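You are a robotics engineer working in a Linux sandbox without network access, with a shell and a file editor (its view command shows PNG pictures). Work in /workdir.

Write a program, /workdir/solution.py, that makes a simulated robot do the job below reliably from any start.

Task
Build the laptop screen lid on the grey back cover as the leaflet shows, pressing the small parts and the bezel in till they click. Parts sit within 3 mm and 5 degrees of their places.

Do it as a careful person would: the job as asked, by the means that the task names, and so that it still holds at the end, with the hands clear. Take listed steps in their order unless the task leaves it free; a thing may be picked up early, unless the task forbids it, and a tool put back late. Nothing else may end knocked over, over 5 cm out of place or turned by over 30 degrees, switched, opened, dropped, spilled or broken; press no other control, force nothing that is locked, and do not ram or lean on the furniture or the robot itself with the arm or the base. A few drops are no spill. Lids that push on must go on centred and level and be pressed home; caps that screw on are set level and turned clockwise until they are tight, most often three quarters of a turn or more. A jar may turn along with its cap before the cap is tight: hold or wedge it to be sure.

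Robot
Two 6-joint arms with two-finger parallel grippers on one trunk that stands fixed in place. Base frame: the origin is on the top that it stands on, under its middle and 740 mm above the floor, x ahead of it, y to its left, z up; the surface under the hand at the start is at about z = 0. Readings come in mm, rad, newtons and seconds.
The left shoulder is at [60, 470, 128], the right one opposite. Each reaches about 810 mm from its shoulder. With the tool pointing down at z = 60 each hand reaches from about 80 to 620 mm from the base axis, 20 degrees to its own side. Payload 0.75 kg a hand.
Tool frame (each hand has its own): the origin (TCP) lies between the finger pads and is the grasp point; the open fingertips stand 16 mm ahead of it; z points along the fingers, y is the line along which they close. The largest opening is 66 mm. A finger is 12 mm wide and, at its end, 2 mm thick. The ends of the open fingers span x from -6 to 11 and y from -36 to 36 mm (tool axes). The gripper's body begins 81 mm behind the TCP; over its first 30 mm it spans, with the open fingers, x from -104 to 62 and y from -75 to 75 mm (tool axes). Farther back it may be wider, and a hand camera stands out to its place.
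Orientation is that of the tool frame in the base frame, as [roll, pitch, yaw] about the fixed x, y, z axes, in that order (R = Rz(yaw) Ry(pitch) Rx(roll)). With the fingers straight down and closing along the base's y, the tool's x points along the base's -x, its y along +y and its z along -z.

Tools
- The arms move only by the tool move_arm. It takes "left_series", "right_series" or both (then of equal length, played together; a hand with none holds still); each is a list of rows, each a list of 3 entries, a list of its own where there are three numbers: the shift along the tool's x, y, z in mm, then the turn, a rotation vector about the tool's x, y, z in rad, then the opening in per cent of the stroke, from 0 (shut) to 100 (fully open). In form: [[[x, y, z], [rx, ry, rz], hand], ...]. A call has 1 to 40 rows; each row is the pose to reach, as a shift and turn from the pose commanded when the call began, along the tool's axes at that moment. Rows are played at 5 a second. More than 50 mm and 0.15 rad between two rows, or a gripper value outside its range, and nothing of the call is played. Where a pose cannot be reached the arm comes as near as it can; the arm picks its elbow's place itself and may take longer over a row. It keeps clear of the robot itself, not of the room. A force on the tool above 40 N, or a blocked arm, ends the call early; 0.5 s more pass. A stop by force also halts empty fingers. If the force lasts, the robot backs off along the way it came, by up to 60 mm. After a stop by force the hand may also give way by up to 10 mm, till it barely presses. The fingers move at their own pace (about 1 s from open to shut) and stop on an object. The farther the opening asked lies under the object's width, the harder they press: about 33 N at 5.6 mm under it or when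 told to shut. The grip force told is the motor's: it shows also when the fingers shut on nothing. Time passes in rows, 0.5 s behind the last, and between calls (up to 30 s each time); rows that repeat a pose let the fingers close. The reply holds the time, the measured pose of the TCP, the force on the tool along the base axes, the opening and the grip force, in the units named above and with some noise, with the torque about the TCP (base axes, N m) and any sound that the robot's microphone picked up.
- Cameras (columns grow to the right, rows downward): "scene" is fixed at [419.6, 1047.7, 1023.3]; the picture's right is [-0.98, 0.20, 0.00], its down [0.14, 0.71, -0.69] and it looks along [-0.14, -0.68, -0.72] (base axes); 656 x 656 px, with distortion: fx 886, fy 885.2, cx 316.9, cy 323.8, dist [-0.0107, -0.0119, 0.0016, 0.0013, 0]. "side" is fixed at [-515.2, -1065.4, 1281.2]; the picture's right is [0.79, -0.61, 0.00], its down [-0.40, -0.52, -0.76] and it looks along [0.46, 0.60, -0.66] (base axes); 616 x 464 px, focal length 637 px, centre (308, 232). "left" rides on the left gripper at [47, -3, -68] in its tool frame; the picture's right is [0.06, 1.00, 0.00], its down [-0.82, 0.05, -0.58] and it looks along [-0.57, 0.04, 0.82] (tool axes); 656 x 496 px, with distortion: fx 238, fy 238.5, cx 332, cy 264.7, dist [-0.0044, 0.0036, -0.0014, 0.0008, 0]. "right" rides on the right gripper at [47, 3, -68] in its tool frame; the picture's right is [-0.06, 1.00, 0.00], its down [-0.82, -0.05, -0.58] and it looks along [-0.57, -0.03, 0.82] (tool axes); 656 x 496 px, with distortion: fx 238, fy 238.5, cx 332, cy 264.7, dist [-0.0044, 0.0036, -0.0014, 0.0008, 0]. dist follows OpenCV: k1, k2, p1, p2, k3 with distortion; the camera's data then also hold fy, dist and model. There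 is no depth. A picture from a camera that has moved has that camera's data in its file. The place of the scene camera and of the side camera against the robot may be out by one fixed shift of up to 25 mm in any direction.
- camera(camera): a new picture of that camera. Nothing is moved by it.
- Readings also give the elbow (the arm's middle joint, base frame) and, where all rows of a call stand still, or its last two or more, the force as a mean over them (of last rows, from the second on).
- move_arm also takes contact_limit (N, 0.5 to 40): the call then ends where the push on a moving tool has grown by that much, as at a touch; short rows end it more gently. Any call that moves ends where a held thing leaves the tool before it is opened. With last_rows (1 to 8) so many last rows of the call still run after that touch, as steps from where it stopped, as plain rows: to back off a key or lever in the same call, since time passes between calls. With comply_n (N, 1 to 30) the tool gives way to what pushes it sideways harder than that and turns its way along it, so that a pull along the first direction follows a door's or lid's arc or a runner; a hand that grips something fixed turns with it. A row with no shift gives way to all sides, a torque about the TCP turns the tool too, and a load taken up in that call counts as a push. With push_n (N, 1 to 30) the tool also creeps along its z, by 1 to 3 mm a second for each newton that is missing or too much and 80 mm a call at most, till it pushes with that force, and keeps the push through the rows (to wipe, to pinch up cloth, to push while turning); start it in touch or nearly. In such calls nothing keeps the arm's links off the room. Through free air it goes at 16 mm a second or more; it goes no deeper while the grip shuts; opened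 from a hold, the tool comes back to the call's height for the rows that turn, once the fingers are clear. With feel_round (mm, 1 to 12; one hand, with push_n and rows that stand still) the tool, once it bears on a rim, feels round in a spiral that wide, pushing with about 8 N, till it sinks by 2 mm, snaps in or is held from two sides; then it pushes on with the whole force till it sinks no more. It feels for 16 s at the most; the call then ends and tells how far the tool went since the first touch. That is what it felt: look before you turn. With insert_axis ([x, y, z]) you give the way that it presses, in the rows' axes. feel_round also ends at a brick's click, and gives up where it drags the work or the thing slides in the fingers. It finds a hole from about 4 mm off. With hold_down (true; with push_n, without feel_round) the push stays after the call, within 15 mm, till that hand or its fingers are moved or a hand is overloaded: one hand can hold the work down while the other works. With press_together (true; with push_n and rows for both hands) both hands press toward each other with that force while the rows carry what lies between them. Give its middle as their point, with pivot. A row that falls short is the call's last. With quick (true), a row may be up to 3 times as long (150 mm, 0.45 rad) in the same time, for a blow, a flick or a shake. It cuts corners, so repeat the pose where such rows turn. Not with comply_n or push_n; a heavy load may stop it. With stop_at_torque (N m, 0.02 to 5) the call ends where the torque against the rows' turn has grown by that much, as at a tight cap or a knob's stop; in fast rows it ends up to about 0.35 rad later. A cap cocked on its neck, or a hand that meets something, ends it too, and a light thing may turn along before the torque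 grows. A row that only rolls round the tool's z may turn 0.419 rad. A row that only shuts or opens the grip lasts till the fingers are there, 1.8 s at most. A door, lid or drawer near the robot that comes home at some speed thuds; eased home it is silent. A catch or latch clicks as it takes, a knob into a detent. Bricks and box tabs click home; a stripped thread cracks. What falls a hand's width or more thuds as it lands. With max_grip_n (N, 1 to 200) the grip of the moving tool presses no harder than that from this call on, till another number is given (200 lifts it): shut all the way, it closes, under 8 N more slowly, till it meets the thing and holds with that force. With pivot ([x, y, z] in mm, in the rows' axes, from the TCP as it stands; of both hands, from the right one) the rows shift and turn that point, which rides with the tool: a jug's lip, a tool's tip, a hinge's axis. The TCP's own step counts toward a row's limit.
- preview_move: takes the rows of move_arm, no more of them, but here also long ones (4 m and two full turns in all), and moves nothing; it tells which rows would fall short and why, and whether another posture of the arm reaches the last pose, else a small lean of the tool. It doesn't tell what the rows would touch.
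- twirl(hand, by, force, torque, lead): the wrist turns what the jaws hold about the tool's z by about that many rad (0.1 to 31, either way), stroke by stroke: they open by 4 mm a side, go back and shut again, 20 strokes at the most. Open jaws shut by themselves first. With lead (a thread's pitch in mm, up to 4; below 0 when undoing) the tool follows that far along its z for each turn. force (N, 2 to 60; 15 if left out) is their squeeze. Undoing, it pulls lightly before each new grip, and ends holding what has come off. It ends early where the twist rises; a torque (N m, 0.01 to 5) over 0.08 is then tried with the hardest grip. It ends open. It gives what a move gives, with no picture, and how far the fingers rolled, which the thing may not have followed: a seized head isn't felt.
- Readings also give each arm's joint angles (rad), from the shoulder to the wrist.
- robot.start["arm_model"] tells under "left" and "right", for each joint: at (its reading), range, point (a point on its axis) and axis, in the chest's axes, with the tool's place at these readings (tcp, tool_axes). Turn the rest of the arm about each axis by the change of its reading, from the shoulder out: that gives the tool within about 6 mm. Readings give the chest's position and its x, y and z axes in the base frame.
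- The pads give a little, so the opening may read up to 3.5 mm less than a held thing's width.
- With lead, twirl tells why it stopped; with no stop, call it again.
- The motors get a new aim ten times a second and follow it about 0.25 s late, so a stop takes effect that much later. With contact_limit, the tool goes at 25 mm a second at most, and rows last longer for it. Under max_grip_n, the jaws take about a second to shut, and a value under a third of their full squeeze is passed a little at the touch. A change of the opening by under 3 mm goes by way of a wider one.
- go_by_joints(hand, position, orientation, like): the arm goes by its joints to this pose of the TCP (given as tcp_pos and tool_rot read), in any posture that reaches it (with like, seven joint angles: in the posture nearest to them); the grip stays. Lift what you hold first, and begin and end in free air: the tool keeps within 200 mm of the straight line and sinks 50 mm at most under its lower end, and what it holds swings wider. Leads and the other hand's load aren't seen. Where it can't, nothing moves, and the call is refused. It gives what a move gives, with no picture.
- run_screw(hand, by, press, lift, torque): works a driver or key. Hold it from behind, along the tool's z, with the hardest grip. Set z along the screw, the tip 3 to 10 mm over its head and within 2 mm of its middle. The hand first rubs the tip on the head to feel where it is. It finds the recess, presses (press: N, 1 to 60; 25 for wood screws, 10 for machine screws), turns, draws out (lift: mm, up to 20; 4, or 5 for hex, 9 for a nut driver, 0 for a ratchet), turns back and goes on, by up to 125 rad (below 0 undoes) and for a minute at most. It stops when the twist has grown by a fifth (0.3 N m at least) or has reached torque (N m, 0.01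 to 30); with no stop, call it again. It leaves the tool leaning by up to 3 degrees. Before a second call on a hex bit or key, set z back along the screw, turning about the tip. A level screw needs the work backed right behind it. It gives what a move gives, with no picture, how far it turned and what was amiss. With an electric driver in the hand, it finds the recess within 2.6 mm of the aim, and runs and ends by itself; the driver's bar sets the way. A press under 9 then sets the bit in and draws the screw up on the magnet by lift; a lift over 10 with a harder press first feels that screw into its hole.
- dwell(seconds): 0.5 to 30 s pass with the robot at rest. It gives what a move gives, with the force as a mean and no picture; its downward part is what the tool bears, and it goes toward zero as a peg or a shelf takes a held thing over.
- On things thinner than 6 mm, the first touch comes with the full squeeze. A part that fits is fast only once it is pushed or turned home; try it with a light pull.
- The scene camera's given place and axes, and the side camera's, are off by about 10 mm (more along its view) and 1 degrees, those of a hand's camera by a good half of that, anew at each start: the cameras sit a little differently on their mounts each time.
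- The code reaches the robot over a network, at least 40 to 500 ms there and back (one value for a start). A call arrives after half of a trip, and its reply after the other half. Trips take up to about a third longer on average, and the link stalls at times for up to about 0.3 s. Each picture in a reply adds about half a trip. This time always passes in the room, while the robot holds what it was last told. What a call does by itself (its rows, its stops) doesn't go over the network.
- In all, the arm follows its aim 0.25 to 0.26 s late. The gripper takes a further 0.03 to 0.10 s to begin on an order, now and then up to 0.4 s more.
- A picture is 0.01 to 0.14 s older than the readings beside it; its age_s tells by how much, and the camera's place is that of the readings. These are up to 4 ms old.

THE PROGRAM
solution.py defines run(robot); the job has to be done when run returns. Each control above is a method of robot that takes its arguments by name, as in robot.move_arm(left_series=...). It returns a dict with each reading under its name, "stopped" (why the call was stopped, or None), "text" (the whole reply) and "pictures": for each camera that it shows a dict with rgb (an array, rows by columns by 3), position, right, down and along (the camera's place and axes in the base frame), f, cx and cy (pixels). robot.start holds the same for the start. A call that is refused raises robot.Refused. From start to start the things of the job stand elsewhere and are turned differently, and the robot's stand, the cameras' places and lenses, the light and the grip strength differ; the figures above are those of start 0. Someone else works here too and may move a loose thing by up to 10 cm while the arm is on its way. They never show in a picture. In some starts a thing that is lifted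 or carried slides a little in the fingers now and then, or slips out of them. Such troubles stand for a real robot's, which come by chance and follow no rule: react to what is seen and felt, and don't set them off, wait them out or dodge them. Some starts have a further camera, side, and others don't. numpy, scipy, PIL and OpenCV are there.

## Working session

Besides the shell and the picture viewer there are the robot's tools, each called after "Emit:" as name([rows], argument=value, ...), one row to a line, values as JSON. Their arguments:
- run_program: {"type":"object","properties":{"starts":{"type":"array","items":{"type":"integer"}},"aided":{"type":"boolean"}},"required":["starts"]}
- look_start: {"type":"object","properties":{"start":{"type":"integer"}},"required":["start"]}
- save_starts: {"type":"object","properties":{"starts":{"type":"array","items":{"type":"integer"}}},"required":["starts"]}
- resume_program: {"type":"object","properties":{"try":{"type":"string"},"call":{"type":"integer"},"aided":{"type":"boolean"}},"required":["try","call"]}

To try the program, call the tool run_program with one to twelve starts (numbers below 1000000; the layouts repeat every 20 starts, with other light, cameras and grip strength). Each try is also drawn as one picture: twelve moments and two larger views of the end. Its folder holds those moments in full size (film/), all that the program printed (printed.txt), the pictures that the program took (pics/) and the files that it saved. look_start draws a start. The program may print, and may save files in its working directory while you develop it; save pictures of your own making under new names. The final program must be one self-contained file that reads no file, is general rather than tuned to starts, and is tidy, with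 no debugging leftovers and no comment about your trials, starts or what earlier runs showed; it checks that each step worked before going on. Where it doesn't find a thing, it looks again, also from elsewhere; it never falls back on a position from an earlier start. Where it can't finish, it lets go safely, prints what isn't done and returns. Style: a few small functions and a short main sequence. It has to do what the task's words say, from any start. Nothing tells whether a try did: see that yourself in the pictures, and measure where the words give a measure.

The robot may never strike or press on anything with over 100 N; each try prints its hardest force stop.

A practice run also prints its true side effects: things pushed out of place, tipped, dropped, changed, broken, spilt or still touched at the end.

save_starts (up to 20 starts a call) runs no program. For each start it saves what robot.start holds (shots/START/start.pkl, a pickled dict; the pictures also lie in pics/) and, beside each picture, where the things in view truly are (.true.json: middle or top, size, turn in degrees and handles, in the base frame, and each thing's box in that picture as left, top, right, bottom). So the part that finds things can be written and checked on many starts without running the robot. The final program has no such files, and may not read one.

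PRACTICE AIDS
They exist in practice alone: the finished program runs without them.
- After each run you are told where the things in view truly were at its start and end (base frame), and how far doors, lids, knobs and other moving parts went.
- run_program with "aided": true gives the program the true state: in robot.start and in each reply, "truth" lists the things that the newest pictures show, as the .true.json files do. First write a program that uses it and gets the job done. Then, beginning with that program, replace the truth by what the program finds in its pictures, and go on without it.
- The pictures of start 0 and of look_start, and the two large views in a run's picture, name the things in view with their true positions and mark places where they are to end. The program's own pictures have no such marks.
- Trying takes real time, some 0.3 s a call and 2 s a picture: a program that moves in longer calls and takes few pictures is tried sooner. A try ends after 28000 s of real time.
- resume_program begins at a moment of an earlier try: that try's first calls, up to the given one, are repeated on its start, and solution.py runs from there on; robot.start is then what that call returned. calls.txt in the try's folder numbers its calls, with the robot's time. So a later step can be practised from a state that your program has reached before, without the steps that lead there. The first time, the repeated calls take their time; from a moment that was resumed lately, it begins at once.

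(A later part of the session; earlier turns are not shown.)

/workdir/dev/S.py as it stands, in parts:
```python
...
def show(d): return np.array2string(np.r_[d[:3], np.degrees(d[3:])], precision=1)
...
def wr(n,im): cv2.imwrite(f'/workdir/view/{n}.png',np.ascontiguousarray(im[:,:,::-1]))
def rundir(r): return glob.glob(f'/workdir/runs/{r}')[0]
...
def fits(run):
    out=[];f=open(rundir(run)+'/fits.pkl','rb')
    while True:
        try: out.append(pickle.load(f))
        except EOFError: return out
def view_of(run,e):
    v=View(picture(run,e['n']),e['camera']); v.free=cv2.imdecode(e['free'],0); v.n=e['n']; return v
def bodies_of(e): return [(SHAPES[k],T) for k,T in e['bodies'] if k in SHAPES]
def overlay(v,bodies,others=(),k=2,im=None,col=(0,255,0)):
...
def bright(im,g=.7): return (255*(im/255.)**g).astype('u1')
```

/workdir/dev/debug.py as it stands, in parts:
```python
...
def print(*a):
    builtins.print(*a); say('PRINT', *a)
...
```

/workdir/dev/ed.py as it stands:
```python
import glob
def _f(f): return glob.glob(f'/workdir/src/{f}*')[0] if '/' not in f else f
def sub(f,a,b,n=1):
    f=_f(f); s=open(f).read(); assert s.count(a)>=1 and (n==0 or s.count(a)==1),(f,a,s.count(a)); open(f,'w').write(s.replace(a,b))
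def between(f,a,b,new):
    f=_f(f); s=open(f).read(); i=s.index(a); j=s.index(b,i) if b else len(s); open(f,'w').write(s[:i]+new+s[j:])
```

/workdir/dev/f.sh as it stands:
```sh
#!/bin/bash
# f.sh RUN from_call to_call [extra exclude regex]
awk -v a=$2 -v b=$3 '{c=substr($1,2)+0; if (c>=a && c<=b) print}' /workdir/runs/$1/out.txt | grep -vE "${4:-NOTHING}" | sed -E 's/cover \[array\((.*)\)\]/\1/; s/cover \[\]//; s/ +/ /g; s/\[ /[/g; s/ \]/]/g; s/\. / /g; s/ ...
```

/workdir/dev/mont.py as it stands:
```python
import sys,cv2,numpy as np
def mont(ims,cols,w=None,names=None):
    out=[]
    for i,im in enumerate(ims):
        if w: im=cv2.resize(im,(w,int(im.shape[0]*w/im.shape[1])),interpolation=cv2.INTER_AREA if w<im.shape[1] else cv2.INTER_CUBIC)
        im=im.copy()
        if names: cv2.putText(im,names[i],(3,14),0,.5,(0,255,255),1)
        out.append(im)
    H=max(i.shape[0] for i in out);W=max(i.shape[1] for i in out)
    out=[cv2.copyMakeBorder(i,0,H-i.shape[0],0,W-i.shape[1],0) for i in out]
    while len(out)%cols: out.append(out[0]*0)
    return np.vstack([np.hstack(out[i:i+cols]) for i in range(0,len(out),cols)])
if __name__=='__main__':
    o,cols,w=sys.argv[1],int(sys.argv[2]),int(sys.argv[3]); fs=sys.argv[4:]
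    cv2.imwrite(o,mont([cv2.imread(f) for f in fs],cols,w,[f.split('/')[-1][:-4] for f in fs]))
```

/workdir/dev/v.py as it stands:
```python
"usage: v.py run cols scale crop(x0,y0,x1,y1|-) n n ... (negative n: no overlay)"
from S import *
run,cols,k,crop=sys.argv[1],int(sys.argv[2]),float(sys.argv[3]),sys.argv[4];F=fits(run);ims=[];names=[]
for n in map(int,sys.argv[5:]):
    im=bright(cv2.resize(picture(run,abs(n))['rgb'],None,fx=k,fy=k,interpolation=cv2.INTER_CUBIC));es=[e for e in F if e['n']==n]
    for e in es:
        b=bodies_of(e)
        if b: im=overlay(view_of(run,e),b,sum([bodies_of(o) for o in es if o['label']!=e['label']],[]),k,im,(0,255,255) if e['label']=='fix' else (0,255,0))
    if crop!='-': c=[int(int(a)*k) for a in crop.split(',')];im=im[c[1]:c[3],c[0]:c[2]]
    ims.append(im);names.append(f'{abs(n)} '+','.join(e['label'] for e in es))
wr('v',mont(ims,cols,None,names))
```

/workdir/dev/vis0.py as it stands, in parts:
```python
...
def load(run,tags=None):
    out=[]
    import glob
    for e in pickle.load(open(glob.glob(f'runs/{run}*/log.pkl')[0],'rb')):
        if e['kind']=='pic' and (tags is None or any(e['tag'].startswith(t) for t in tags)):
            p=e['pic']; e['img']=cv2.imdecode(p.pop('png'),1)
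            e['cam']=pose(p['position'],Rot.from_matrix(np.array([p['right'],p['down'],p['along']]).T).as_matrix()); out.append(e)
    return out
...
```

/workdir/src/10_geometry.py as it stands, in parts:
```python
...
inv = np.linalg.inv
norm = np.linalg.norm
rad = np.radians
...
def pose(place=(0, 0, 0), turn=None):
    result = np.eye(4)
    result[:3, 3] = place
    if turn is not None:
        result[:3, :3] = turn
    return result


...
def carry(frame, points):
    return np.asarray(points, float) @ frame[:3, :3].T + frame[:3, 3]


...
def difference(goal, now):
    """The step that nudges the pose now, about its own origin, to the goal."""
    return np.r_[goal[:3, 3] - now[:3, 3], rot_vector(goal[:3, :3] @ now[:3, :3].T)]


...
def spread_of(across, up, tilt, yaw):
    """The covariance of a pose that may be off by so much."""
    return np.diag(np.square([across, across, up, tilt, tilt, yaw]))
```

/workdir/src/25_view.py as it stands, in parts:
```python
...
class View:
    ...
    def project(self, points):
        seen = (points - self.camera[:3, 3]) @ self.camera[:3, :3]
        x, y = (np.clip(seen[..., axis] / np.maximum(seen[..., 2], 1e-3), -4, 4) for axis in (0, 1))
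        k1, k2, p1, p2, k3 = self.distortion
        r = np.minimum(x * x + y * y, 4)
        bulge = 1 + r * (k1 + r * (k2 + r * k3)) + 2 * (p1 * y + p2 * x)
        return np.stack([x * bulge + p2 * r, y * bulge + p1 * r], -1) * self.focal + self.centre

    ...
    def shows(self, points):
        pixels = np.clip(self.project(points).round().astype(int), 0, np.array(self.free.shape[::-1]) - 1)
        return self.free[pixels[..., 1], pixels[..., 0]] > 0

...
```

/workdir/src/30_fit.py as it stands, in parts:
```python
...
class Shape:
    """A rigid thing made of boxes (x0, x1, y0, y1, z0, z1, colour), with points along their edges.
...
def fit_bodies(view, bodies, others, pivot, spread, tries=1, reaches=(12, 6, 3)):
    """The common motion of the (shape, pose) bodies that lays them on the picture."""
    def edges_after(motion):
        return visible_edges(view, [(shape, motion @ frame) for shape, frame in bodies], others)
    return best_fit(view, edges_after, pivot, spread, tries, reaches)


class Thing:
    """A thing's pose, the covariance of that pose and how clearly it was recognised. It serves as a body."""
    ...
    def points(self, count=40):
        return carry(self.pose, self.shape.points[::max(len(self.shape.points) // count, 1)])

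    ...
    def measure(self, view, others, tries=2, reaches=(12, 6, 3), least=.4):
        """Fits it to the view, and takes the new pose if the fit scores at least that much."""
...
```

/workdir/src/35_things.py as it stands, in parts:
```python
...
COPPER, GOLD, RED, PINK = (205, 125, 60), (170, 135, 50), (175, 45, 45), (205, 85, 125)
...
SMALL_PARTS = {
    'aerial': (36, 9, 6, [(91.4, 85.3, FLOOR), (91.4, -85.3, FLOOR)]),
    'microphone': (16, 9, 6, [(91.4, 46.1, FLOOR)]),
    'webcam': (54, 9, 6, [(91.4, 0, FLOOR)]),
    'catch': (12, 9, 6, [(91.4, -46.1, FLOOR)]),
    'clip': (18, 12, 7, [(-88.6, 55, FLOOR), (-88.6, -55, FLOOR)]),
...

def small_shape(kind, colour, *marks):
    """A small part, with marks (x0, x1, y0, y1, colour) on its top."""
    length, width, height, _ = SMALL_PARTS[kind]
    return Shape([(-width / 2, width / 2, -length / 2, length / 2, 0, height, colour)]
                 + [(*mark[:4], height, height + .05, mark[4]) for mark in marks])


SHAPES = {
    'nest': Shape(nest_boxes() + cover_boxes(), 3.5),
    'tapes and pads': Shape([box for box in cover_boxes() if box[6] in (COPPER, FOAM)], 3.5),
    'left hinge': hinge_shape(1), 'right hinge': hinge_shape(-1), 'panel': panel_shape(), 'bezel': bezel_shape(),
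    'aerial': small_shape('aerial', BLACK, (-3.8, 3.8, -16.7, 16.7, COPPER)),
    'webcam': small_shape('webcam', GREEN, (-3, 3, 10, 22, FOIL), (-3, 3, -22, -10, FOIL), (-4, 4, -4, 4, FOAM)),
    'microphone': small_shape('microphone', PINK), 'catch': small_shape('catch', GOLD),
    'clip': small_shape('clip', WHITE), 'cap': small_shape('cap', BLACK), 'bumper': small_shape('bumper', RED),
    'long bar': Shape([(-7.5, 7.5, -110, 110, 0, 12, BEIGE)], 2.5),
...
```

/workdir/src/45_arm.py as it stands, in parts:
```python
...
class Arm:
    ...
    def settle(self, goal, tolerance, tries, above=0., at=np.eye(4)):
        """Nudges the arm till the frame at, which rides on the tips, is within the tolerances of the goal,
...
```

View /workdir/view/v.png

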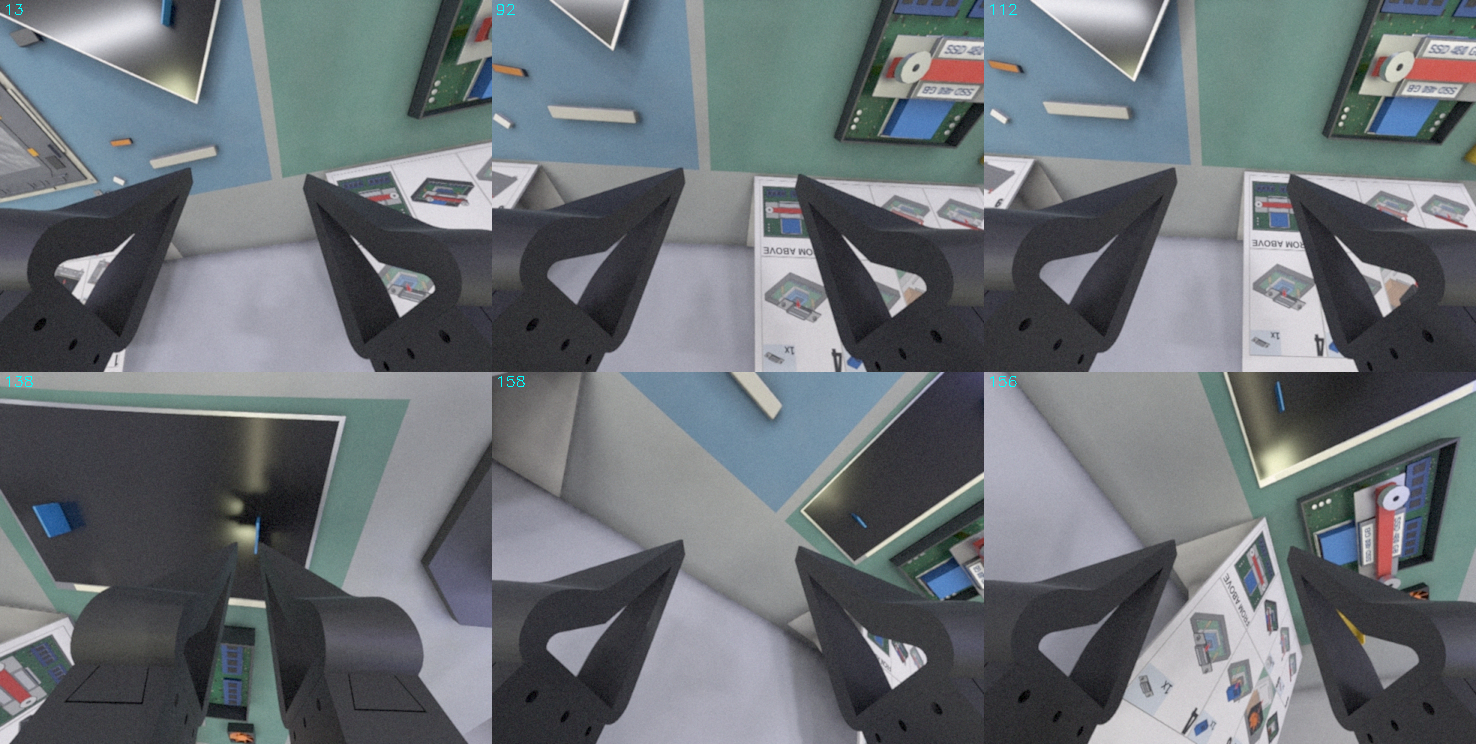

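```bash
cd /workdir; cd dev; export OMP_NUM_THREADS=1; python3 - <<'E'
from S import *
L=pickle.load(open(rundir('017_start1')+'/settle.pkl','rb'))
i=next(i for i,l in enumerate(L) if l[4][3]>.015 and l[0]=='left')
for s,w,st,j,b in L[i-8:i+2]: print(s,'step',st*1e3,'miss',(w-j)*1e3,'bias',b*1e3)
print(np.round(L[i][1],2).tolist())
E
sed -i 's/c=pickle.load(open(d+.\/check.pkl.,.rb.))/c=pickle.load(open(d+"\/check.pkl","rb"))/' slides.py; python3 slides.py 017 2.5 | cut -c1-260
```

```text
right step [  0.    0.   13.6   2.7 -20.7  -4.4] miss [ 0.7 -0.3  1.2 -0.7 -1.5 -4. ] bias [ 2.3  4.6  9.7  3.5 -4.1 -8.5]
right step [  0.    4.8  33.8   3.9 -66.9  -8. ] miss [ 0.6  3.3  3.8 -2.   2.7 -0. ] bias [ 2.3  4.3  9.5  3.2 -4.2 -8.9]
right step [ 0.   6.5  0.   0.   6.2 -3.5] miss [-0.4  5.3 -0.7 -0.8  1.6 -3.4] bias [ 2.3  4.7  9.7  2.6 -3.4 -8.5]
left step [ 9.1 -3.5  0.  22.9  2.5 -5.2] miss [10.  -3.9  0.6 22.3  4.3 -5.9] bias [ 3.2  2.5 13.8  4.2 -2.6 -6.5]
left step [10.  -3.5  0.  22.3  5.1 -5.9] miss [11.  -3.4 -0.1 20.4  6.9 -6.7] bias [ 5.   1.6 13.2  7.  -1.6 -7.3]
left step [11.  -3.5  0.  20.4  6.7 -6.7] miss [10.8 -4.2  1.8 13.4 -1.9  2.5] bias [ 7.   0.8 12.5  9.6 -0.1 -8.3]
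left step [  6.5  -3.    0.   12.5   0.  -54.9] miss [ 7.1 -2.8 -0.3 13.2  5.7 -5.6] bias [ 8.8 -0.1 12.2 11.8 -0.5 -7.4]
left step [ 6.8 -2.9  0.  13.7  4.5 -6.2] miss [ 4.4 -2.5 -0.5 15.6 -0.1 -8.9] bias [ 9.8 -0.6 11.6 13.9  0.7 -8.1]
left step [ 4.6 -3.   0.  15.3  0.  -8.6] miss [ 4.4 -2.4  0.4 12.2  3.4 -2.7] bias [10.2 -1.1 10.9 16.2  0.6 -9.5]
left step [  0.   -2.1   0.   20.7   3.1 -12.4] miss [ 1.3 -2.5  1.  12.   3.7 -9.4] bias [10.5 -1.5 10.4 17.8  1.3 -9.6]
[-0.15, 0.18, 2.1, 0.03, 0.87, -0.3]
017_start0 left hinge 92:0,0,0,0/0 94:1,0,-7,-0/3 97:1,0,-3,-0/1
017_start0 aerial 167:0,0,0,0/1 170:2,-3,3,1/1 173:2,-3,3,1/1
017_start0 microphone 195:0,0,0,0/0 198:5,0,3,-1/2 205:6,-0,3,-1/1 207:6,0,3,-2/1
017_start0 bezel 372:0,0,0,0/1 376:0,-0,3,0/0 381:-0,1,4,0/0 386:-3,1,2,0/1 393:-6,0,-1,0/3 401:-9,1,-2,0/3
017_start0 bezel 430:0,0,0,0/1 434:0,1,4,-0/0 437:-1,1,6,-0/0 441:-2,1,1,0/2 445:-2,1,-2,-0/3 448:-2,1,-3,-0/3
017_start0 18; 017_start1 left hinge 90:0,0,0,0/0 93:1,1,-5,-0/3 97:-0,0,-0,-1/0 100:-0,0,-0,-0/1
017_start1 bezel 405:0,0,0,0/2 411:1,1,5,0/0 420:2,0,2,0/1 428:2,0,1,-0/1
017_start1 16; 017_start10 aerial 132:0,0,0,0/0 135:-3,2,0,0/0 141:-2,1,0,1/1
017_start10 panel 344:0,0,0,0/1 348:-2,1,1,-0/1 357:-2,1,3,-0/0 363:-1,1,1,0/0
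017_start10 bezel 387:0,0,0,0/1 394:-1,1,2,-0/1 402:-3,1,4,0/1 409:-3,1,2,0/1 415:-1,2,-3,-0/3
017_start10 cap 548:0,0,0,0/0 550:2,3,-0,-1/1 554:2,2,-0,-0/0 556:2,3,-1,-1/1
017_start10 16; 017_start11 clip 305:0,0,0,0/0 307:2,1,1,1/0 315:3,0,1,1/1
017_start11 bezel 405:0,0,0,0/1 410:1,-0,0,-0/1 415:1,-0,3,-0/1 421:1,-1,2,-0/1 426:1,-1,-3,-0/3
017_start11 cap 575:0,0,0,0/1 577:1,2,2,-1/1 580:1,3,3,-1/1
017_start11 16; 017_start12 15; 017_start13 bumper 451:0,0,0,0/2 453:-0,-0,-1,1/2 456:-0,-0,-2,1/2 460:-0,-0,-2,1/3 463:-0,-1,-3,1/3 465:0,-0,-3,1/3
017_start13 15; 017_start15 left hinge 72:0,0,0,0/2 75:-1,-2,3,-1/1 79:-1,-1,3,-1/1 82:-1,-1,3,-0/1
017_start15 right hinge 352:0,0,0,0/5 354:2,0,3,0/4 359:0,-1,3,1/4 363:-1,-3,0,1/3 366:-5,-4,3,3/2 370:-5,-6,9,1/4
017_start15 right hinge 394:0,0,0,0/7 396:-0,-0,-1,0/6 404:5,-1,-1,2/4 407:3,-1,4,1/2 409:3,-1,4,2/2
017_start15 right hinge 443:0,0,0,0/6 445:-1,-1,2,0/6 448:1,-3,6,2/3
017_start15 right hinge 466:0,0,0,0/6 468:1,-0,-1,-0/6 471:0,-2,-2,0/5 474:2,1,1,1/1 478:3,3,-0,1/2
017_start15 right hinge 509:0,0,0,0/6 511:-0,-0,1,-0/5 515:-1,1,8,0/2 518:-4,2,6,-1/3 520:-5,4,9,-1/3 522:-9,5,10,-1/4
017_start15 7; 017_start2 left hinge 72:0,0,0,0/0 75:-1,-0,-6,-0/2 78:-1,1,-3,-0/1 82:-1,0,-3,-0/1
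017_start2 aerial 146:0,0,0,0/0 149:1,-1,-3,-0/0 153:2,-1,-3,-1/1
017_start2 4; 017_start4 left hinge 92:0,0,0,0/0 95:-0,0,-4,-0/3 99:-0,-0,-1,-0/1
017_start4 right hinge 113:0,0,0,0/0 116:0,1,-4,1/3 123:0,1,0,0/1
017_start4 webcam 230:0,0,0,0/0 232:2,1,-1,0/1 235:3,1,-2,0/1 237:4,1,-1,1/1
017_start4 8; 017_start5 left hinge 73:0,0,0,0/0 76:-1,-1,-5,-1/3 79:0,-1,-2,-0/1
017_start5 6; 017_start7 right hinge 124:0,0,0,0/0 127:1,1,-3,0/2 133:2,0,-1,-0/1
017_start7 webcam 236:0,0,0,0/0 239:3,-0,-1,0/0 247:1,-1,-1,0/1 249:1,-0,-0,1/1
017_start7 bezel 378:0,0,0,0/1 384:-0,-1,1,-0/1 389:-2,-0,5,0/0
017_start7 bezel 446:0,0,0,0/0 450:5,1,-2,0/1 459:1,1,0,-0/0 465:1,1,0,0/1 472:2,0,-1,0/1 476:2,1,-0,-1/1
017_start7 cap 578:0,0,0,0/0 580:-1,1,2,-1/0 582:-1,1,4,-1/0
017_start7 17; 017_start9 microphone 176:0,0,0,0/0 178:-0,3,1,-1/1 186:1,3,1,-1/1 192:-0,2,1,-1/1
017_start9 panel 331:0,0,0,0/2 335:1,0,-18,-0/20 343:0,-0,-7,-0/8 348:0,1,5,0/0 353:0,-1,4,1/1 358:0,0,5,0/0
017_start9 bumper 487:0,0,0,0/0 490:-0,-3,6,-0/1 495:0,-3,6,0/1
017_start9 bumper 536:0,0,0,0/16 538:3,2,-0,0/17 546:3,1,-1,-0/17 548:2,2,-1,-0/17
017_start9 16; 
```

```bash
cd /workdir; dev/f.sh 017_start0 186 210 "loose|travel|large" | cut -c1-130; dev/f.sh 017_start9 329 345 "loose|travel|large|fix" | cut -c1-130; python3 dev/v.py 017_start0 3 2.5 250,150,410,300 195 198 -205
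```

```text
[186] TRUE aerial [92 -85 9 0 0 180] tilt 0 [9.0, 16.0] est-true [0 0.9 0.3] 
[186] ===== microphone
[186] == move microphone right 4.8 grasp [-0 -2 5.1 -0 38 90] from [159.6 -174.4 -0.1 -0 -0 98.1] to [462.4 97.7 9 0 0 177.8]
[189] fix right 189 0.45/130 [-2.9 -0.5 -0.2 0.5 0.7 -1]
[189] see bezel 189 0.70/183 [-5.3 -1.9 -2.7 0.5 0.4 -0.7] [7.3 -358 8 0.3 -0.9 90.4]
[189] see microphone 189 0.79/25 [-0 0 -0 0 -0 0.4] [-204 -236.6 -0.2 -0 0 100.3]
[192] fix right 192 0.42/21 [-1.3 0.7 -0.4 0.2 0.3 -0.2]
[192] see microphone 192 0.65/29 [-0.2 -0.3 -0 -0 0 0.2] [-204.2 -236.9 -0.2 -0 0 100.5]
[192] at grasp [0 -0.8 -0.7 -0.6 -0.4 -0.1] bias [-0.2 1.3 4.9 0.5 -2.9 -0.9]
[193] width 7.8
[195] fix right 195 0.54/100 [-2.4 -0.9 -0.2 0.6 -0 -0.4]
[195] see microphone 195 0.71/9 [-0.2 -0 -0.1 0 -0 -0] [-207.2 -238.1 25.8 -0.1 -1.3 100.2]
[195] TRUE microphone [-201 -237 27 0 0 -79] tilt 0 [27.0, 33.0] est-true [-6.2 -1.1 -1.2] 
[198] fix right 198 0.66/468 [-0.2 -1.3 -0.2 0.1 -0.1 -0.3]
[198] see microphone 198 0.56/7 [-0 -0.1 -0 -0 -0 0] [92.7 42.6 26.1 0.4 -0.1 179.5]
[198] see microphone 198 0.56/7 [-0 -0.1 -0 -0 -0 0] [92.7 42.6 26.1 0.4 -0.1 179.5]
[198] TRUE microphone [93 43 26 0 0 0] tilt 2 [26.0, 33.0] est-true [-0.3 -0.4 0.1] 
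[205] fix right 205 0.59/378 [0.5 1.1 0.2 -0.2 0 0.2]
[205] miss [-1.1 -1.4 -4.6 -0.4 0.4 -0]
[205] TRUE microphone [92 47 15 0 0 0] tilt 1 [15.0, 22.0] est-true [0.5 0.6 0.1] [0., -1]
[207] fix right 207 0.59/379 [0.1 -0 -0.1 -0 -0 -0]
[207] miss [-0.4 -0 -5 0 0.4 -0.3]
[207] TRUE microphone [92 46 16 0 0 0] tilt 1 [16.0, 23.0] est-true [-0.2 0.2 -0.5] [0., -1]
[208] press 0 [0.1 -0.4 1.1 -0.4 -0 0.3] [-6.1, -6.2, 2.6] 7.8
[209] fix right 209 0.58/372 [0 0.1 -0.1 0 0 0.1]
[209] TOUCH microphone [0.1 -0.3 1 -0.4 -0 0.3]
[209] TRUE microphone [91 45 10 0 0 0] tilt 1 [10.0, 17.0] est-true [0.5 0.8 -0] [0., -1]
[210] press 3 [0.4 0.2 0.8 -0.2 -0.1 0.3] [-4.6, -3.9, 6.6] 7.8
[329] width 1.2
[331] see panel 331 0.68/308 [-0.1 0.7 -2.4 -0 1.6 0.4] [-129.7 320.5 36 -2.5 -0.2 84.8]
[331] TRUE panel [-130 320 29 0 0 85] tilt 2 [29.0, 63.0] est-true [0.3 0.5 7] [1., 0]
[335] see panel 334 0.23/100 [-0.1 -0.1 2 -1.6 -1.1 -0.9] [5.2 0.9 35.3 0 -0.6 0.5]
[335] see panel 335 0.21/100 [-0.9 -0.1 0.6 -0.2 6.5 0] [5.2 0.9 35.3 0 -0.6 0.5]
[335] see panel 334 0.26/109 [-0.4 -1.1 9.5 -4.3 4.2 -2.2] [5.2 0.9 35.3 0 -0.6 0.5]
[335] see panel 335 0.74/349 [-3.1 -0.6 2.6 0.4 19.9 -0.3] [2.2 0.1 37.9 -0.4 19.3 0.1]
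[335] TRUE panel [7 1 10 0 0 0] tilt 20 [10.0, 85.0] est-true [-1.8 -0.1 25.3] 
[343] see panel 342 0.60/282 [1.6 -0.8 2.1 -0.1 7.2 -0.2] [6.2 -0.9 26.3 -1.4 7.6 -0.2]
[343] see panel 343 0.27/133 [-1.3 -0.7 0.3 0.5 -1.3 -0.3] [6.2 -0.9 26.3 -1.4 7.6 -0.2]
[343] TRUE panel [5 0 10 0 0 0] tilt 8 [10.0, 55.0] est-true [1.2 -0.9 16.3] 
[343] miss [-3.2 1 -11.8 1 -7.7 0.1]
```

View /workdir/view/v.png

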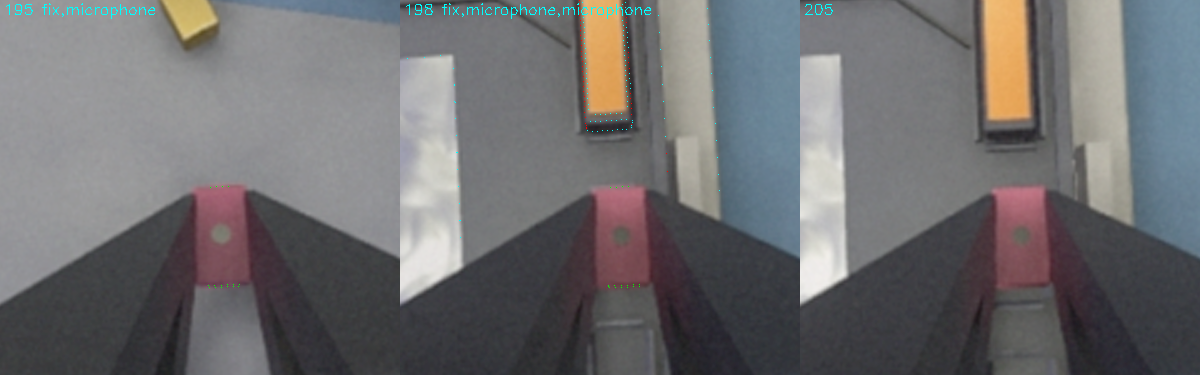

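```bash
cd /workdir/dev; export OMP_NUM_THREADS=1; cat > dims.py <<'E'
from S import *
from scipy.optimize import minimize
kinds=sys.argv[1:]
for kind in kinds:
    E=[]
    for d in sorted(glob.glob('/workdir/runs/017_*')):
        run=os.path.basename(d)
        for e in fits(run):
            if e['label']==kind and abs(e['bodies'][0][1][2,3])<1.2 and e['n']<620: E.append((view_of(run,e),e['bodies'][0][1]))
    E=E[::max(1,len(E)//30)]
    L,W,H,_=SMALL_PARTS[kind]; base=SHAPES[kind]
    def shape(p):
        b=[(-W/2-p[1]/2,W/2+p[1]/2,-L/2-p[0]/2,L/2+p[0]/2,0,H+p[2],base.colours[0])]
        b+=[(l[0]-p[3]/2,h[0]+p[3]/2,l[1]-p[4]/2,h[1]+p[4]/2,H+p[2],H+p[2]+.05,c) for l,h,c in list(zip(base.low,base.high,base.colours))[1:]]
        return Shape(b)
    def ev(p,E): 
        s=shape(p); return np.array([fit_bodies(v,[(s,T)],[],T[:3,3],spread_of(1.5,.1,.004,.04),1,(5,3)).score for v,T in E])
    p=np.zeros(5); s0=ev(p,E); E=[e for e,s in zip(E,s0) if s>.3]; best=ev(p,E).mean(); print(kind,len(E),'start',round(best,3),end=' ')
    for st in (.6,.3):
        for i in range(5 if len(base.low)>1 else 3):
            for sg in (1,-1):
                while True:
                    q=p.copy();q[i]+=sg*st;s=ev(q,E).mean()
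                    if s>best+.002: best,p=s,q
                    else: break
    print('->',p,round(best,3),np.round(np.sort(ev(p,E))[:6]*100),flush=True)
E
python3 dims.py cap bumper clip catch & python3 dims.py microphone aerial webcam; wait
```

```text
microphone 24 start 0.828 -> [ 0.   0.  -3.3  0.   0. ] 0.89 [79. 79. 80. 80. 83. 84.]
cap 32 start 0.704 -> [ 0.  -0.3 -0.6  0.   0. ] 0.852 [65. 69. 70. 74. 75. 78.]
bumper 23 start 0.722 -> [-0.9 -0.3 -0.6  0.   0. ] 0.851 [69. 76. 77. 77. 79. 83.]
clip 43 start 0.675 -> [-0.3 -0.3 -0.6  0.   0. ] 0.718 [32. 33. 41. 42. 42. 43.]
aerial 45 start 0.613 -> [ 0.6 -1.5 -0.6  0.  -0.6] 0.873 [80. 81. 81. 81. 82. 82.]
catch 19 start 0.642 -> [-0.6 -0.9  0.3  0.   0. ] 0.804 [64. 69. 70. 74. 79. 79.]
webcam 20 start 0.66 -> [-0.6  0.3  0.   0.   0. ] 0.668 [47. 53. 53. 57. 59. 60.]
```

```bash
cd /workdir/dev; export OMP_NUM_THREADS=1; cat > dims2.py <<'E'
from S import *
ims=[]
for kind in SMALL_PARTS:
    E=[]
    for d in sorted(glob.glob('/workdir/runs/017_*')):
        run=os.path.basename(d)
        for e in fits(run):
            if e['label']==kind and abs(e['bodies'][0][1][2,3])<1.2 and e['n']<620 and norm(e['camera'][:3,3]-e['bodies'][0][1][:3,3])<108: E.append((run,e))
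    for run,e in E[1::max(1,len(E)//3)][:3]:
        v=view_of(run,e);T=e['bodies'][0][1];k=4 if kind not in('webcam','aerial') else 2.5
        im=overlay(v,[(SHAPES[kind],T)],[],k,bright(cv2.resize(v.rgb,None,fx=k,fy=k,interpolation=cv2.INTER_CUBIC)))
        c=(v.project(carry(T,(0,0,4)))*k).astype(int);ims.append(im[c[1]-150:c[1]+150,c[0]-110:c[0]+110])
ims=[ims[3*i+j] for j in range(3) for i in range(7)]
wr('v',mont(ims,7,None,['']*21))
E
python3 dims2.py
```

```text
(no output)
```

View /workdir/view/v.png

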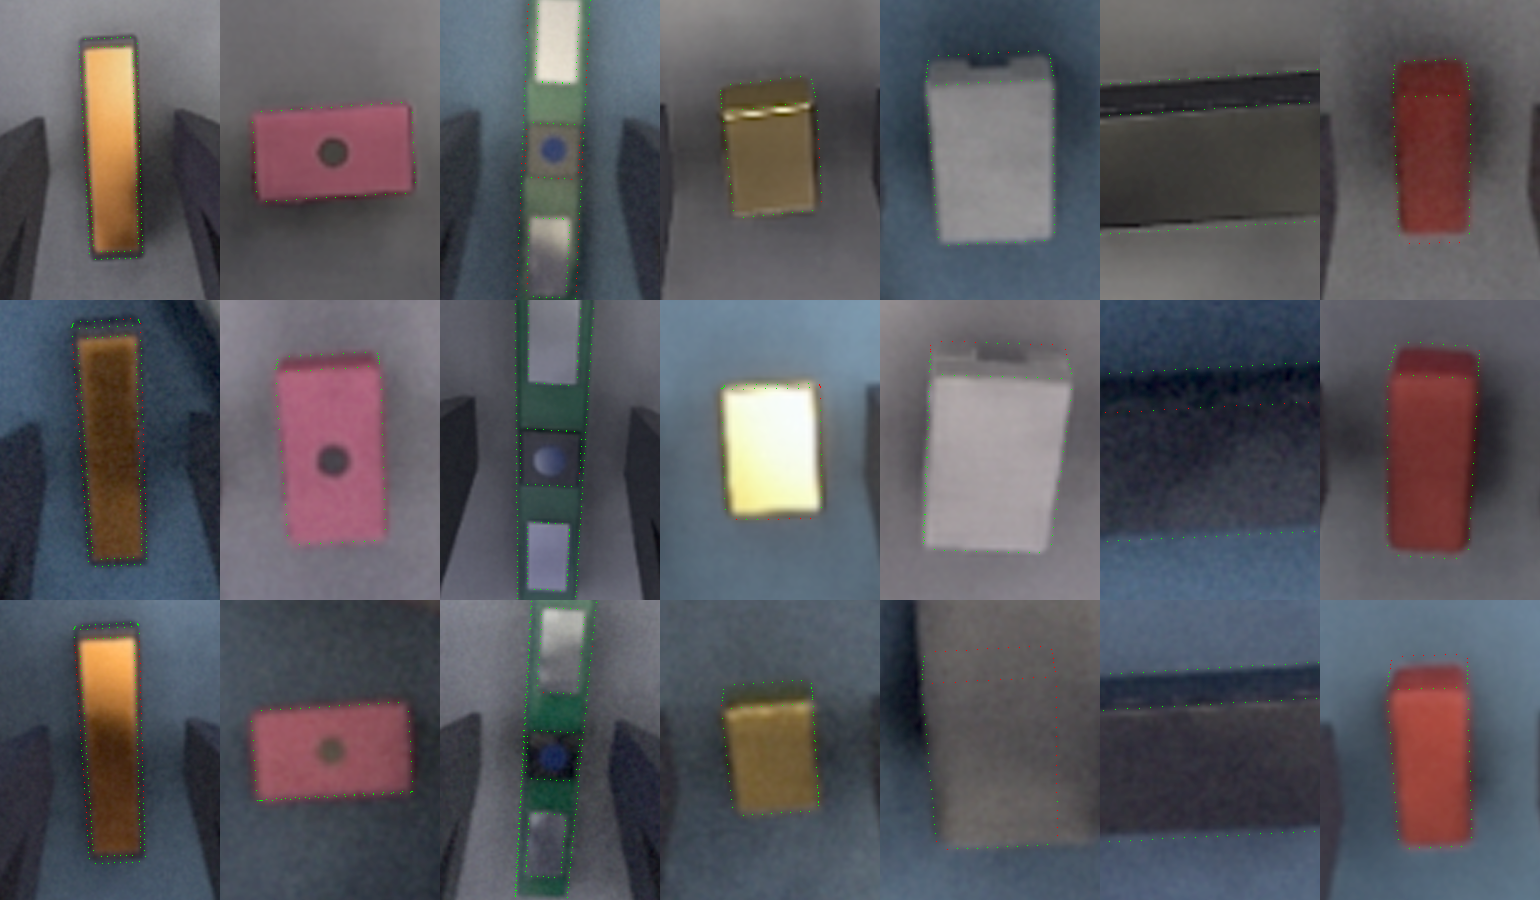

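```bash
cd /workdir/dev; export OMP_NUM_THREADS=1; python3 - <<'E'
from ed import *
between('35','def small_shape','SHAPES = {','''def small_shape(kind, colour, *marks, rings=()):
    """A small part, with marks (x0, x1, y0, y1, colour) on its top. Its rounded edges make it look a little smaller."""
    length, width, height = np.subtract(SMALL_PARTS[kind][:3], (.4, .4, .2))
    return Shape([(-width / 2, width / 2, -length / 2, length / 2, .2, height, colour)]
                 + [(*mark[:4], height, height + .05, mark[4]) for mark in marks], rings=rings)


''')
sub('35',"""small_shape('microphone', PINK), 'catch': small_shape('catch', GOLD),
    'clip'""","""small_shape('microphone', PINK, rings=[(0, 0, 5.8, 1.5)]), 'catch': small_shape('catch', GOLD),
    'clip'""")
E
cat > seated.py <<'E'
from S import *
def cases(kinds,batch='017',per=4):
    for d in sorted(glob.glob(f'/workdir/runs/{batch}_*')):
        run=os.path.basename(d);cnt=collections.Counter();last={}
        for e in fits(run):
            if e['label']!='fix' or e['n']>640: continue
            B=bodies_of(e);names=[k for k,_ in e['bodies']];v=None
            for i,(k,T) in enumerate(e['bodies']):
                if k not in kinds or ('bezel' in names and k not in('cap','bumper')) or cnt[i]>=per or e['n']<last.get(i,0)+7: continue
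                r=e['camera'][:3,3]-T[:3,3]
                if norm(r)>165 or r[2]<.7*norm(r): continue
                v=v or view_of(run,e)
                if v.shows(Thing(k,T).points()).mean()<.97: continue
                cnt[i]+=1;last[i]=e['n'];yield run,v,k,T,[b for j,b in enumerate(B) if j!=i]+[(SHAPES['mat'],B[0][1])]
if __name__=='__main__':
  for kind in sys.argv[1:]:
    R=[]
    for run,v,k,T,others in cases([kind]):
        a=Thing(k,T,spread_of(.8,.4,.01,.025));fa=a.measure(v,others,3,(6,3),0)
        b=Thing(k,T,spread_of(3,1,.04,.25));fb=b.measure(v,others,16,(12,6,3),0)
        R.append((run[9:],v.n,fa.score,fb.score,difference(a.pose,T),difference(b.pose,T)))
    q=lambda x:np.round(np.percentile(x,[0,5,50,95,100]),2).tolist()
    print(kind,len(R),'seat',q([r[2] for r in R]),'gain',q([r[3]-r[2] for r in R]),'yaw',q([np.degrees(r[5][5]) for r in R]),'xy',q([norm(r[5][:2]) for r in R]))
    for r in R:
        if abs(r[5][5])>rad(5) or norm(r[5][:2])>2.5 or r[2]<.3: print('   ',r[0],r[1],round(r[2],2),round(r[3],2),show(r[5]))
E
python3 seated.py microphone catch clip bumper > /tmp/a.txt & python3 seated.py aerial webcam cap > /tmp/b.txt; wait; cat /tmp/a.txt /tmp/b.txt | awk '/^ /{n++; if(n>7) next} /^[a-z]/{n=0} {print}'
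```

```text
microphone 26 seat [0.01, 0.02, 0.73, 0.87, 0.9] gain [0.0, 0.0, 0.03, 0.42, 0.44] yaw [-0.58, -0.45, 0.03, 18.79, 19.61] xy [0.07, 0.11, 0.43, 10.11, 14.63]
    10 437 0.01 0.43 [14.6 -0.4 -0.2 -0.   0.6 -0.1]
    11 485 0.01 0.21 [ 9.9 -4.1 -0.1 -0.1  0.8  0. ]
    7 239 0.37 0.7 [-0.7  0.2  0.5  1.   0.4 17.6]
    7 247 0.33 0.75 [-1.1  0.3  0.6  1.1 -1.1 19.2]
    7 259 0.33 0.77 [-0.8  0.2  0.5  0.8  0.1 19.6]
    7 407 0.05 0.23 [ 8.1 -1.7  0.  -0.1  0.5 -0.1]
catch 3 seat [0.0, 0.0, 0.0, 0.0, 0.0] gain [0.22, 0.23, 0.24, 0.38, 0.4] yaw [-1.83, -1.6, 0.49, 1.06, 1.12] xy [6.2, 6.39, 8.05, 9.62, 9.79]
    10 437 0.0 0.23 [ 9.1 -3.5 -0.   0.  -0.1 -1.8]
    11 485 0.0 0.24 [ 6.2 -0.7 -0.1 -0.1  2.5  1.1]
    9 413 0.0 0.4 [ 8.   0.9 -0.2 -0.   1.6  0.5]
clip 57 seat [0.0, 0.0, 0.01, 0.68, 0.91] gain [-0.0, 0.0, 0.02, 0.22, 0.31] yaw [-10.89, -8.41, 0.9, 14.64, 20.97] xy [0.22, 0.27, 2.8, 10.87, 12.64]
    0 368 0.5 0.62 [-1.2  0.7 -0.1 -0.4  0.7 -6.9]
    0 375 0.03 0.03 [ 0.3 -3.4 -0.1  0.2  0.  -2.2]
    0 375 0.04 0.19 [ 0.4  3.9 -0.3 -0.2  0.   3.1]
    0 385 0.02 0.11 [-8.2 -4.5  0.2  0.3 -0.5 -0.2]
    0 385 0.0 0.01 [-0.1  0.7 -0.1 -0.   0.2  7.4]
    0 392 0.02 0.06 [-7.5 -1.7  0.1  0.1 -0.5 -3.9]
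    0 423 0.54 0.76 [-2.7  0.  -0.1 -0.5 -0.8  0.6]
aerial 45 seat [0.0, 0.06, 0.61, 0.74, 0.77] gain [-0.12, -0.04, 0.04, 0.21, 0.42] yaw [-1.98, -1.52, 0.15, 1.06, 2.41] xy [0.1, 0.25, 0.95, 8.22, 9.01]
    1 245 0.29 0.33 [ 0.2 -1.1  0.4  1.5  0.5  2.4]
    10 437 0.0 0.42 [ 7.7  1.6 -0.4 -0.6  2.4  0.4]
    11 485 0.0 0.42 [ 6.8  4.8  0.2  0.  -3.   0.3]
    13 202 0.47 0.42 [-8.9  1.3 -0.1 -0.4 -5.1 -0.2]
    4 207 0.4 0.39 [-8.8  0.6  0.2 -0.  -5.  -0.7]
    4 217 0.28 0.51 [-0.6  0.4  1.7 -0.7  3.1 -0.7]
    7 407 0.01 0.14 [ 7.2 -2.8 -0.1 -0.2  0.4  0.6]
webcam 14 seat [0.02, 0.02, 0.36, 0.56, 0.58] gain [0.01, 0.02, 0.05, 0.29, 0.33] yaw [-0.62, -0.58, 0.46, 1.26, 1.92] xy [0.11, 0.11, 0.57, 9.72, 10.18]
    0 468 0.02 0.05 [ 1.8  4.9  0.1 -0.   0.2  1.9]
    10 437 0.05 0.38 [ 9.5  0.3  0.4 -1.4  0.   0.6]
    11 485 0.02 0.29 [ 6.7 -0.7 -0.2  0.7 -0.1  0.4]
    7 496 0.04 0.19 [ 8.   6.3  0.8 -0.1  0.4  0.6]
cap 4 seat [0.63, 0.64, 0.73, 0.79, 0.8] gain [0.0, 0.0, 0.04, 0.17, 0.18] yaw [0.12, 0.17, 0.52, 0.74, 0.77] xy [0.35, 0.35, 0.49, 0.78, 0.8]Traceback (most recent call last):
  File "/workdir/dev/seated.py", line 23, in <module>
    print(kind,len(R),'seat',q([r[2] for r in R]),'gain',q([r[3]-r[2] for r in R]),'yaw',q([np.degrees(r[5][5]) for r in R]),'xy',q([norm(r[5][:2]) for r in R]))
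                             ~^^^^^^^^^^^^^^^^^^^
  File "/workdir/dev/seated.py", line 22, in <lambda>
    q=lambda x:np.round(np.percentile(x,[0,5,50,95,100]),2).tolist()
                        ~~~~~~~~~~~~~^^^^^^^^^^^^^^^^^^^
    return _quantile_unchecked(
        a, q, axis, out, overwrite_input, method, keepdims, weights)
    return _ureduce(a,
                    func=_quantile_ureduce_func,
    ...<5 lines>...
                    overwrite_input=overwrite_input,
                    method=method)
    r = func(a, **kwargs)
    result = _quantile(arr,
                       quantiles=q,
    ...<2 lines>...
                       out=out,
                       weights=wgt)
    slices_having_nans = np.isnan(arr[-1, ...])
                                  ~~~^^^^^^^^^
IndexError: index -1 is out of bounds for axis 0 with size 0
```

```bash
cd /workdir; python3 dev/v.py 017_start7 3 5 275,185,385,275 -211 -213 -220; cp view/v.png view/v1.png;  python3 dev/v.py 017_start15 3 1.25 110,0,550,400 313 319 326; python3 -c "
import cv2,numpy as np
a,b=cv2.imread('view/v1.png'),cv2.imread('view/v.png');cv2.imwrite('view/v.png',np.vstack([a,b]))"; dev/f.sh 017_start15 313 326 | grep fix
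```

```text
[313] fix right 313 0.55/168 [1.6 0.9 -1.1 -0.6 0.4 -0.4]
[317] fix right 317 0.60/160 [0.6 -0.3 -0.9 0.4 0.3 0.2]
[319] fix right 319 0.60/173 [0.3 -0.3 -0.1 0.2 0.1 0.1]
[321] fix right 321 0.52/120 [-0.8 0.5 1.2 -0.8 -0.4 -0.5]
[326] fix right 326 0.54/233 [-0 0.1 0.9 0.6 0.2 0.1]
```

View /workdir/view/v.png

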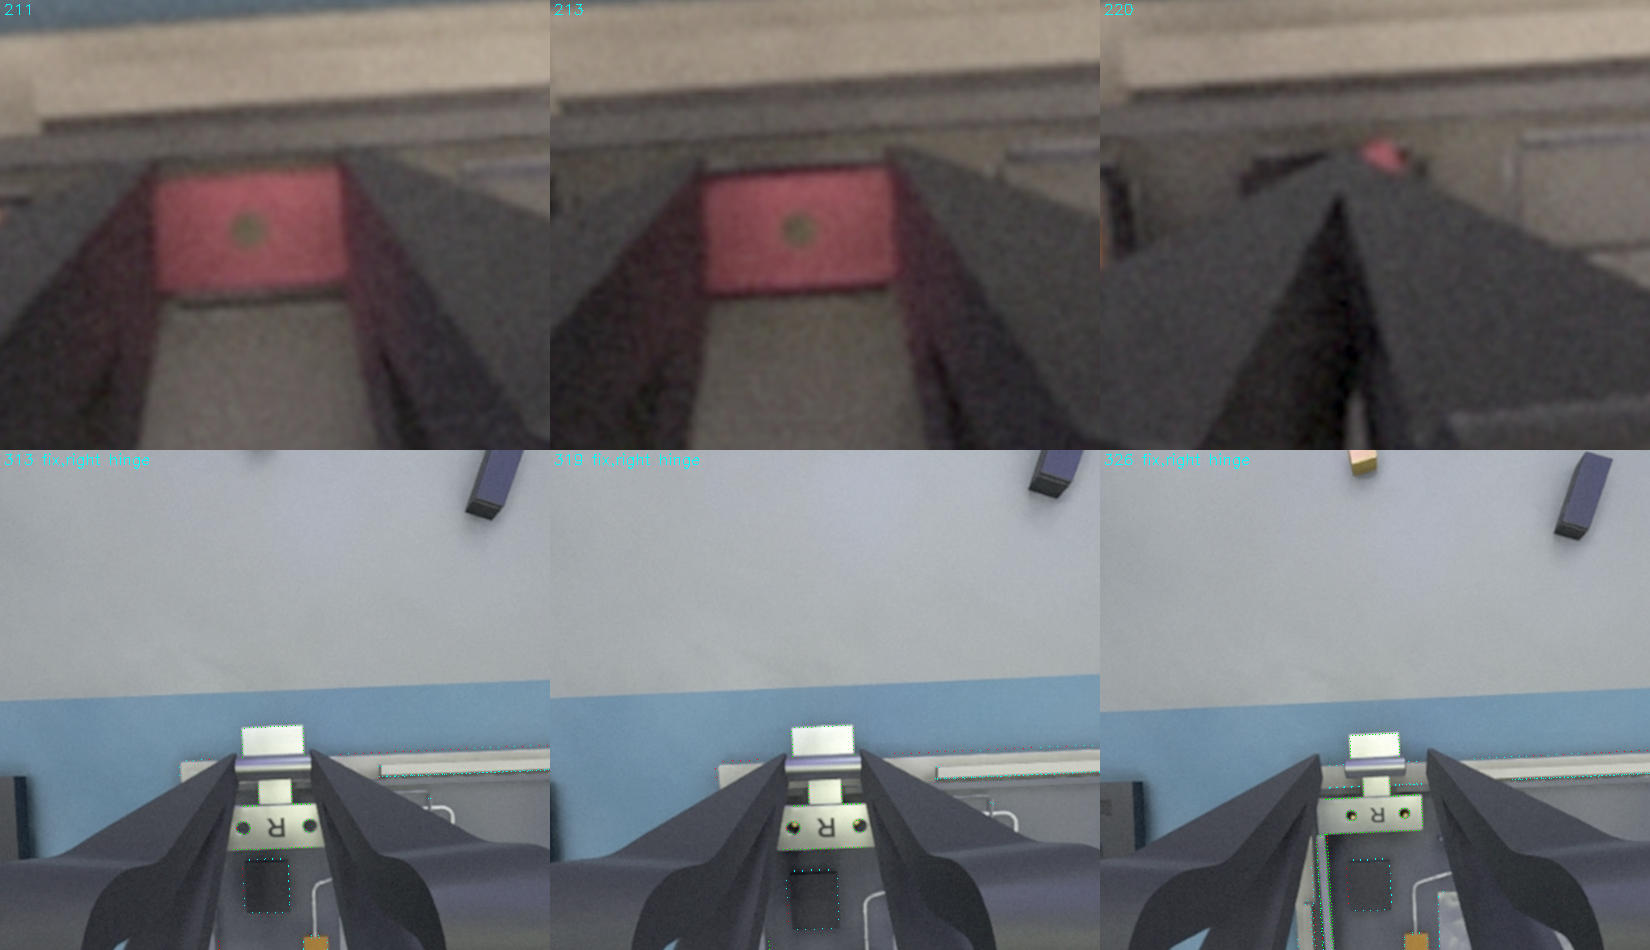

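```bash
cd /workdir/dev; export OMP_NUM_THREADS=1; cat > lidtest.py <<'E'
from S import *
run='017_start15';F=fits(run);ims=[]
for n in (313,319):
    e=next(e for e in F if e['n']==n and e['label']=='fix');v=view_of(run,e);B=bodies_of(e)
    h=next(e for e in F if e['n']==n and e['label']!='fix');hb=[(SHAPES[h['bodies'][0][0]],e['camera']@inv(h['camera'])@h['bodies'][0][1])]
    O=hb+[(SHAPES['mat'],B[0][1])];piv=hb[0][1][:3,3]
    dice=np.random.default_rng(1);R=[]
    for i in range(30):
        M=pose(dice.normal(size=3)*[2,1,1]+[1.5,0,0]);f=fit_bodies(v,[(s,M@T) for s,T in B],O,piv,spread_of(2,1,.008,.008),1,(5,3))
        R.append((round(f.score,2),difference(f.motion@M@pose(piv),pose(piv)),f.motion@M))
    R.sort(key=lambda r:-r[0])
    for r in R[:12:2]: print(n,r[0],show(r[1]))
    for M in (np.eye(4),R[0][2]): ims.append(overlay(v,[(s,M@T) for s,T in B],O,3)[600:1100,600:1400])
wr('v',mont(ims,2,None,['']*4))
E
python3 lidtest.py
```

```text
313 0.58 [-0.1 -0.1  0.1  0.1 -0.   0. ]
313 0.58 [-0.  -0.1  0.   0.1 -0.1  0. ]
313 0.57 [-0.  -0.1 -0.   0.1 -0.   0. ]
313 0.57 [ 0.  -0.1 -0.2  0.2 -0.1  0. ]
313 0.57 [-0.  -0.1 -0.   0.1 -0.   0. ]
313 0.57 [-0.  -0.1 -0.2  0.2 -0.1  0. ]
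319 0.64 [-0.1  0.   0.3 -0.1  0.1 -0. ]
319 0.63 [-0.  -0.   0.2 -0.1  0.  -0. ]
319 0.62 [-0.  -0.1  0.1 -0.   0.   0. ]
319 0.62 [ 0.  -0.1 -0.   0.  -0.1  0. ]
319 0.6 [-0.   0.   0.2 -0.1  0.  -0. ]
319 0.59 [-0.   0.   0.2 -0.1  0.  -0. ]
```

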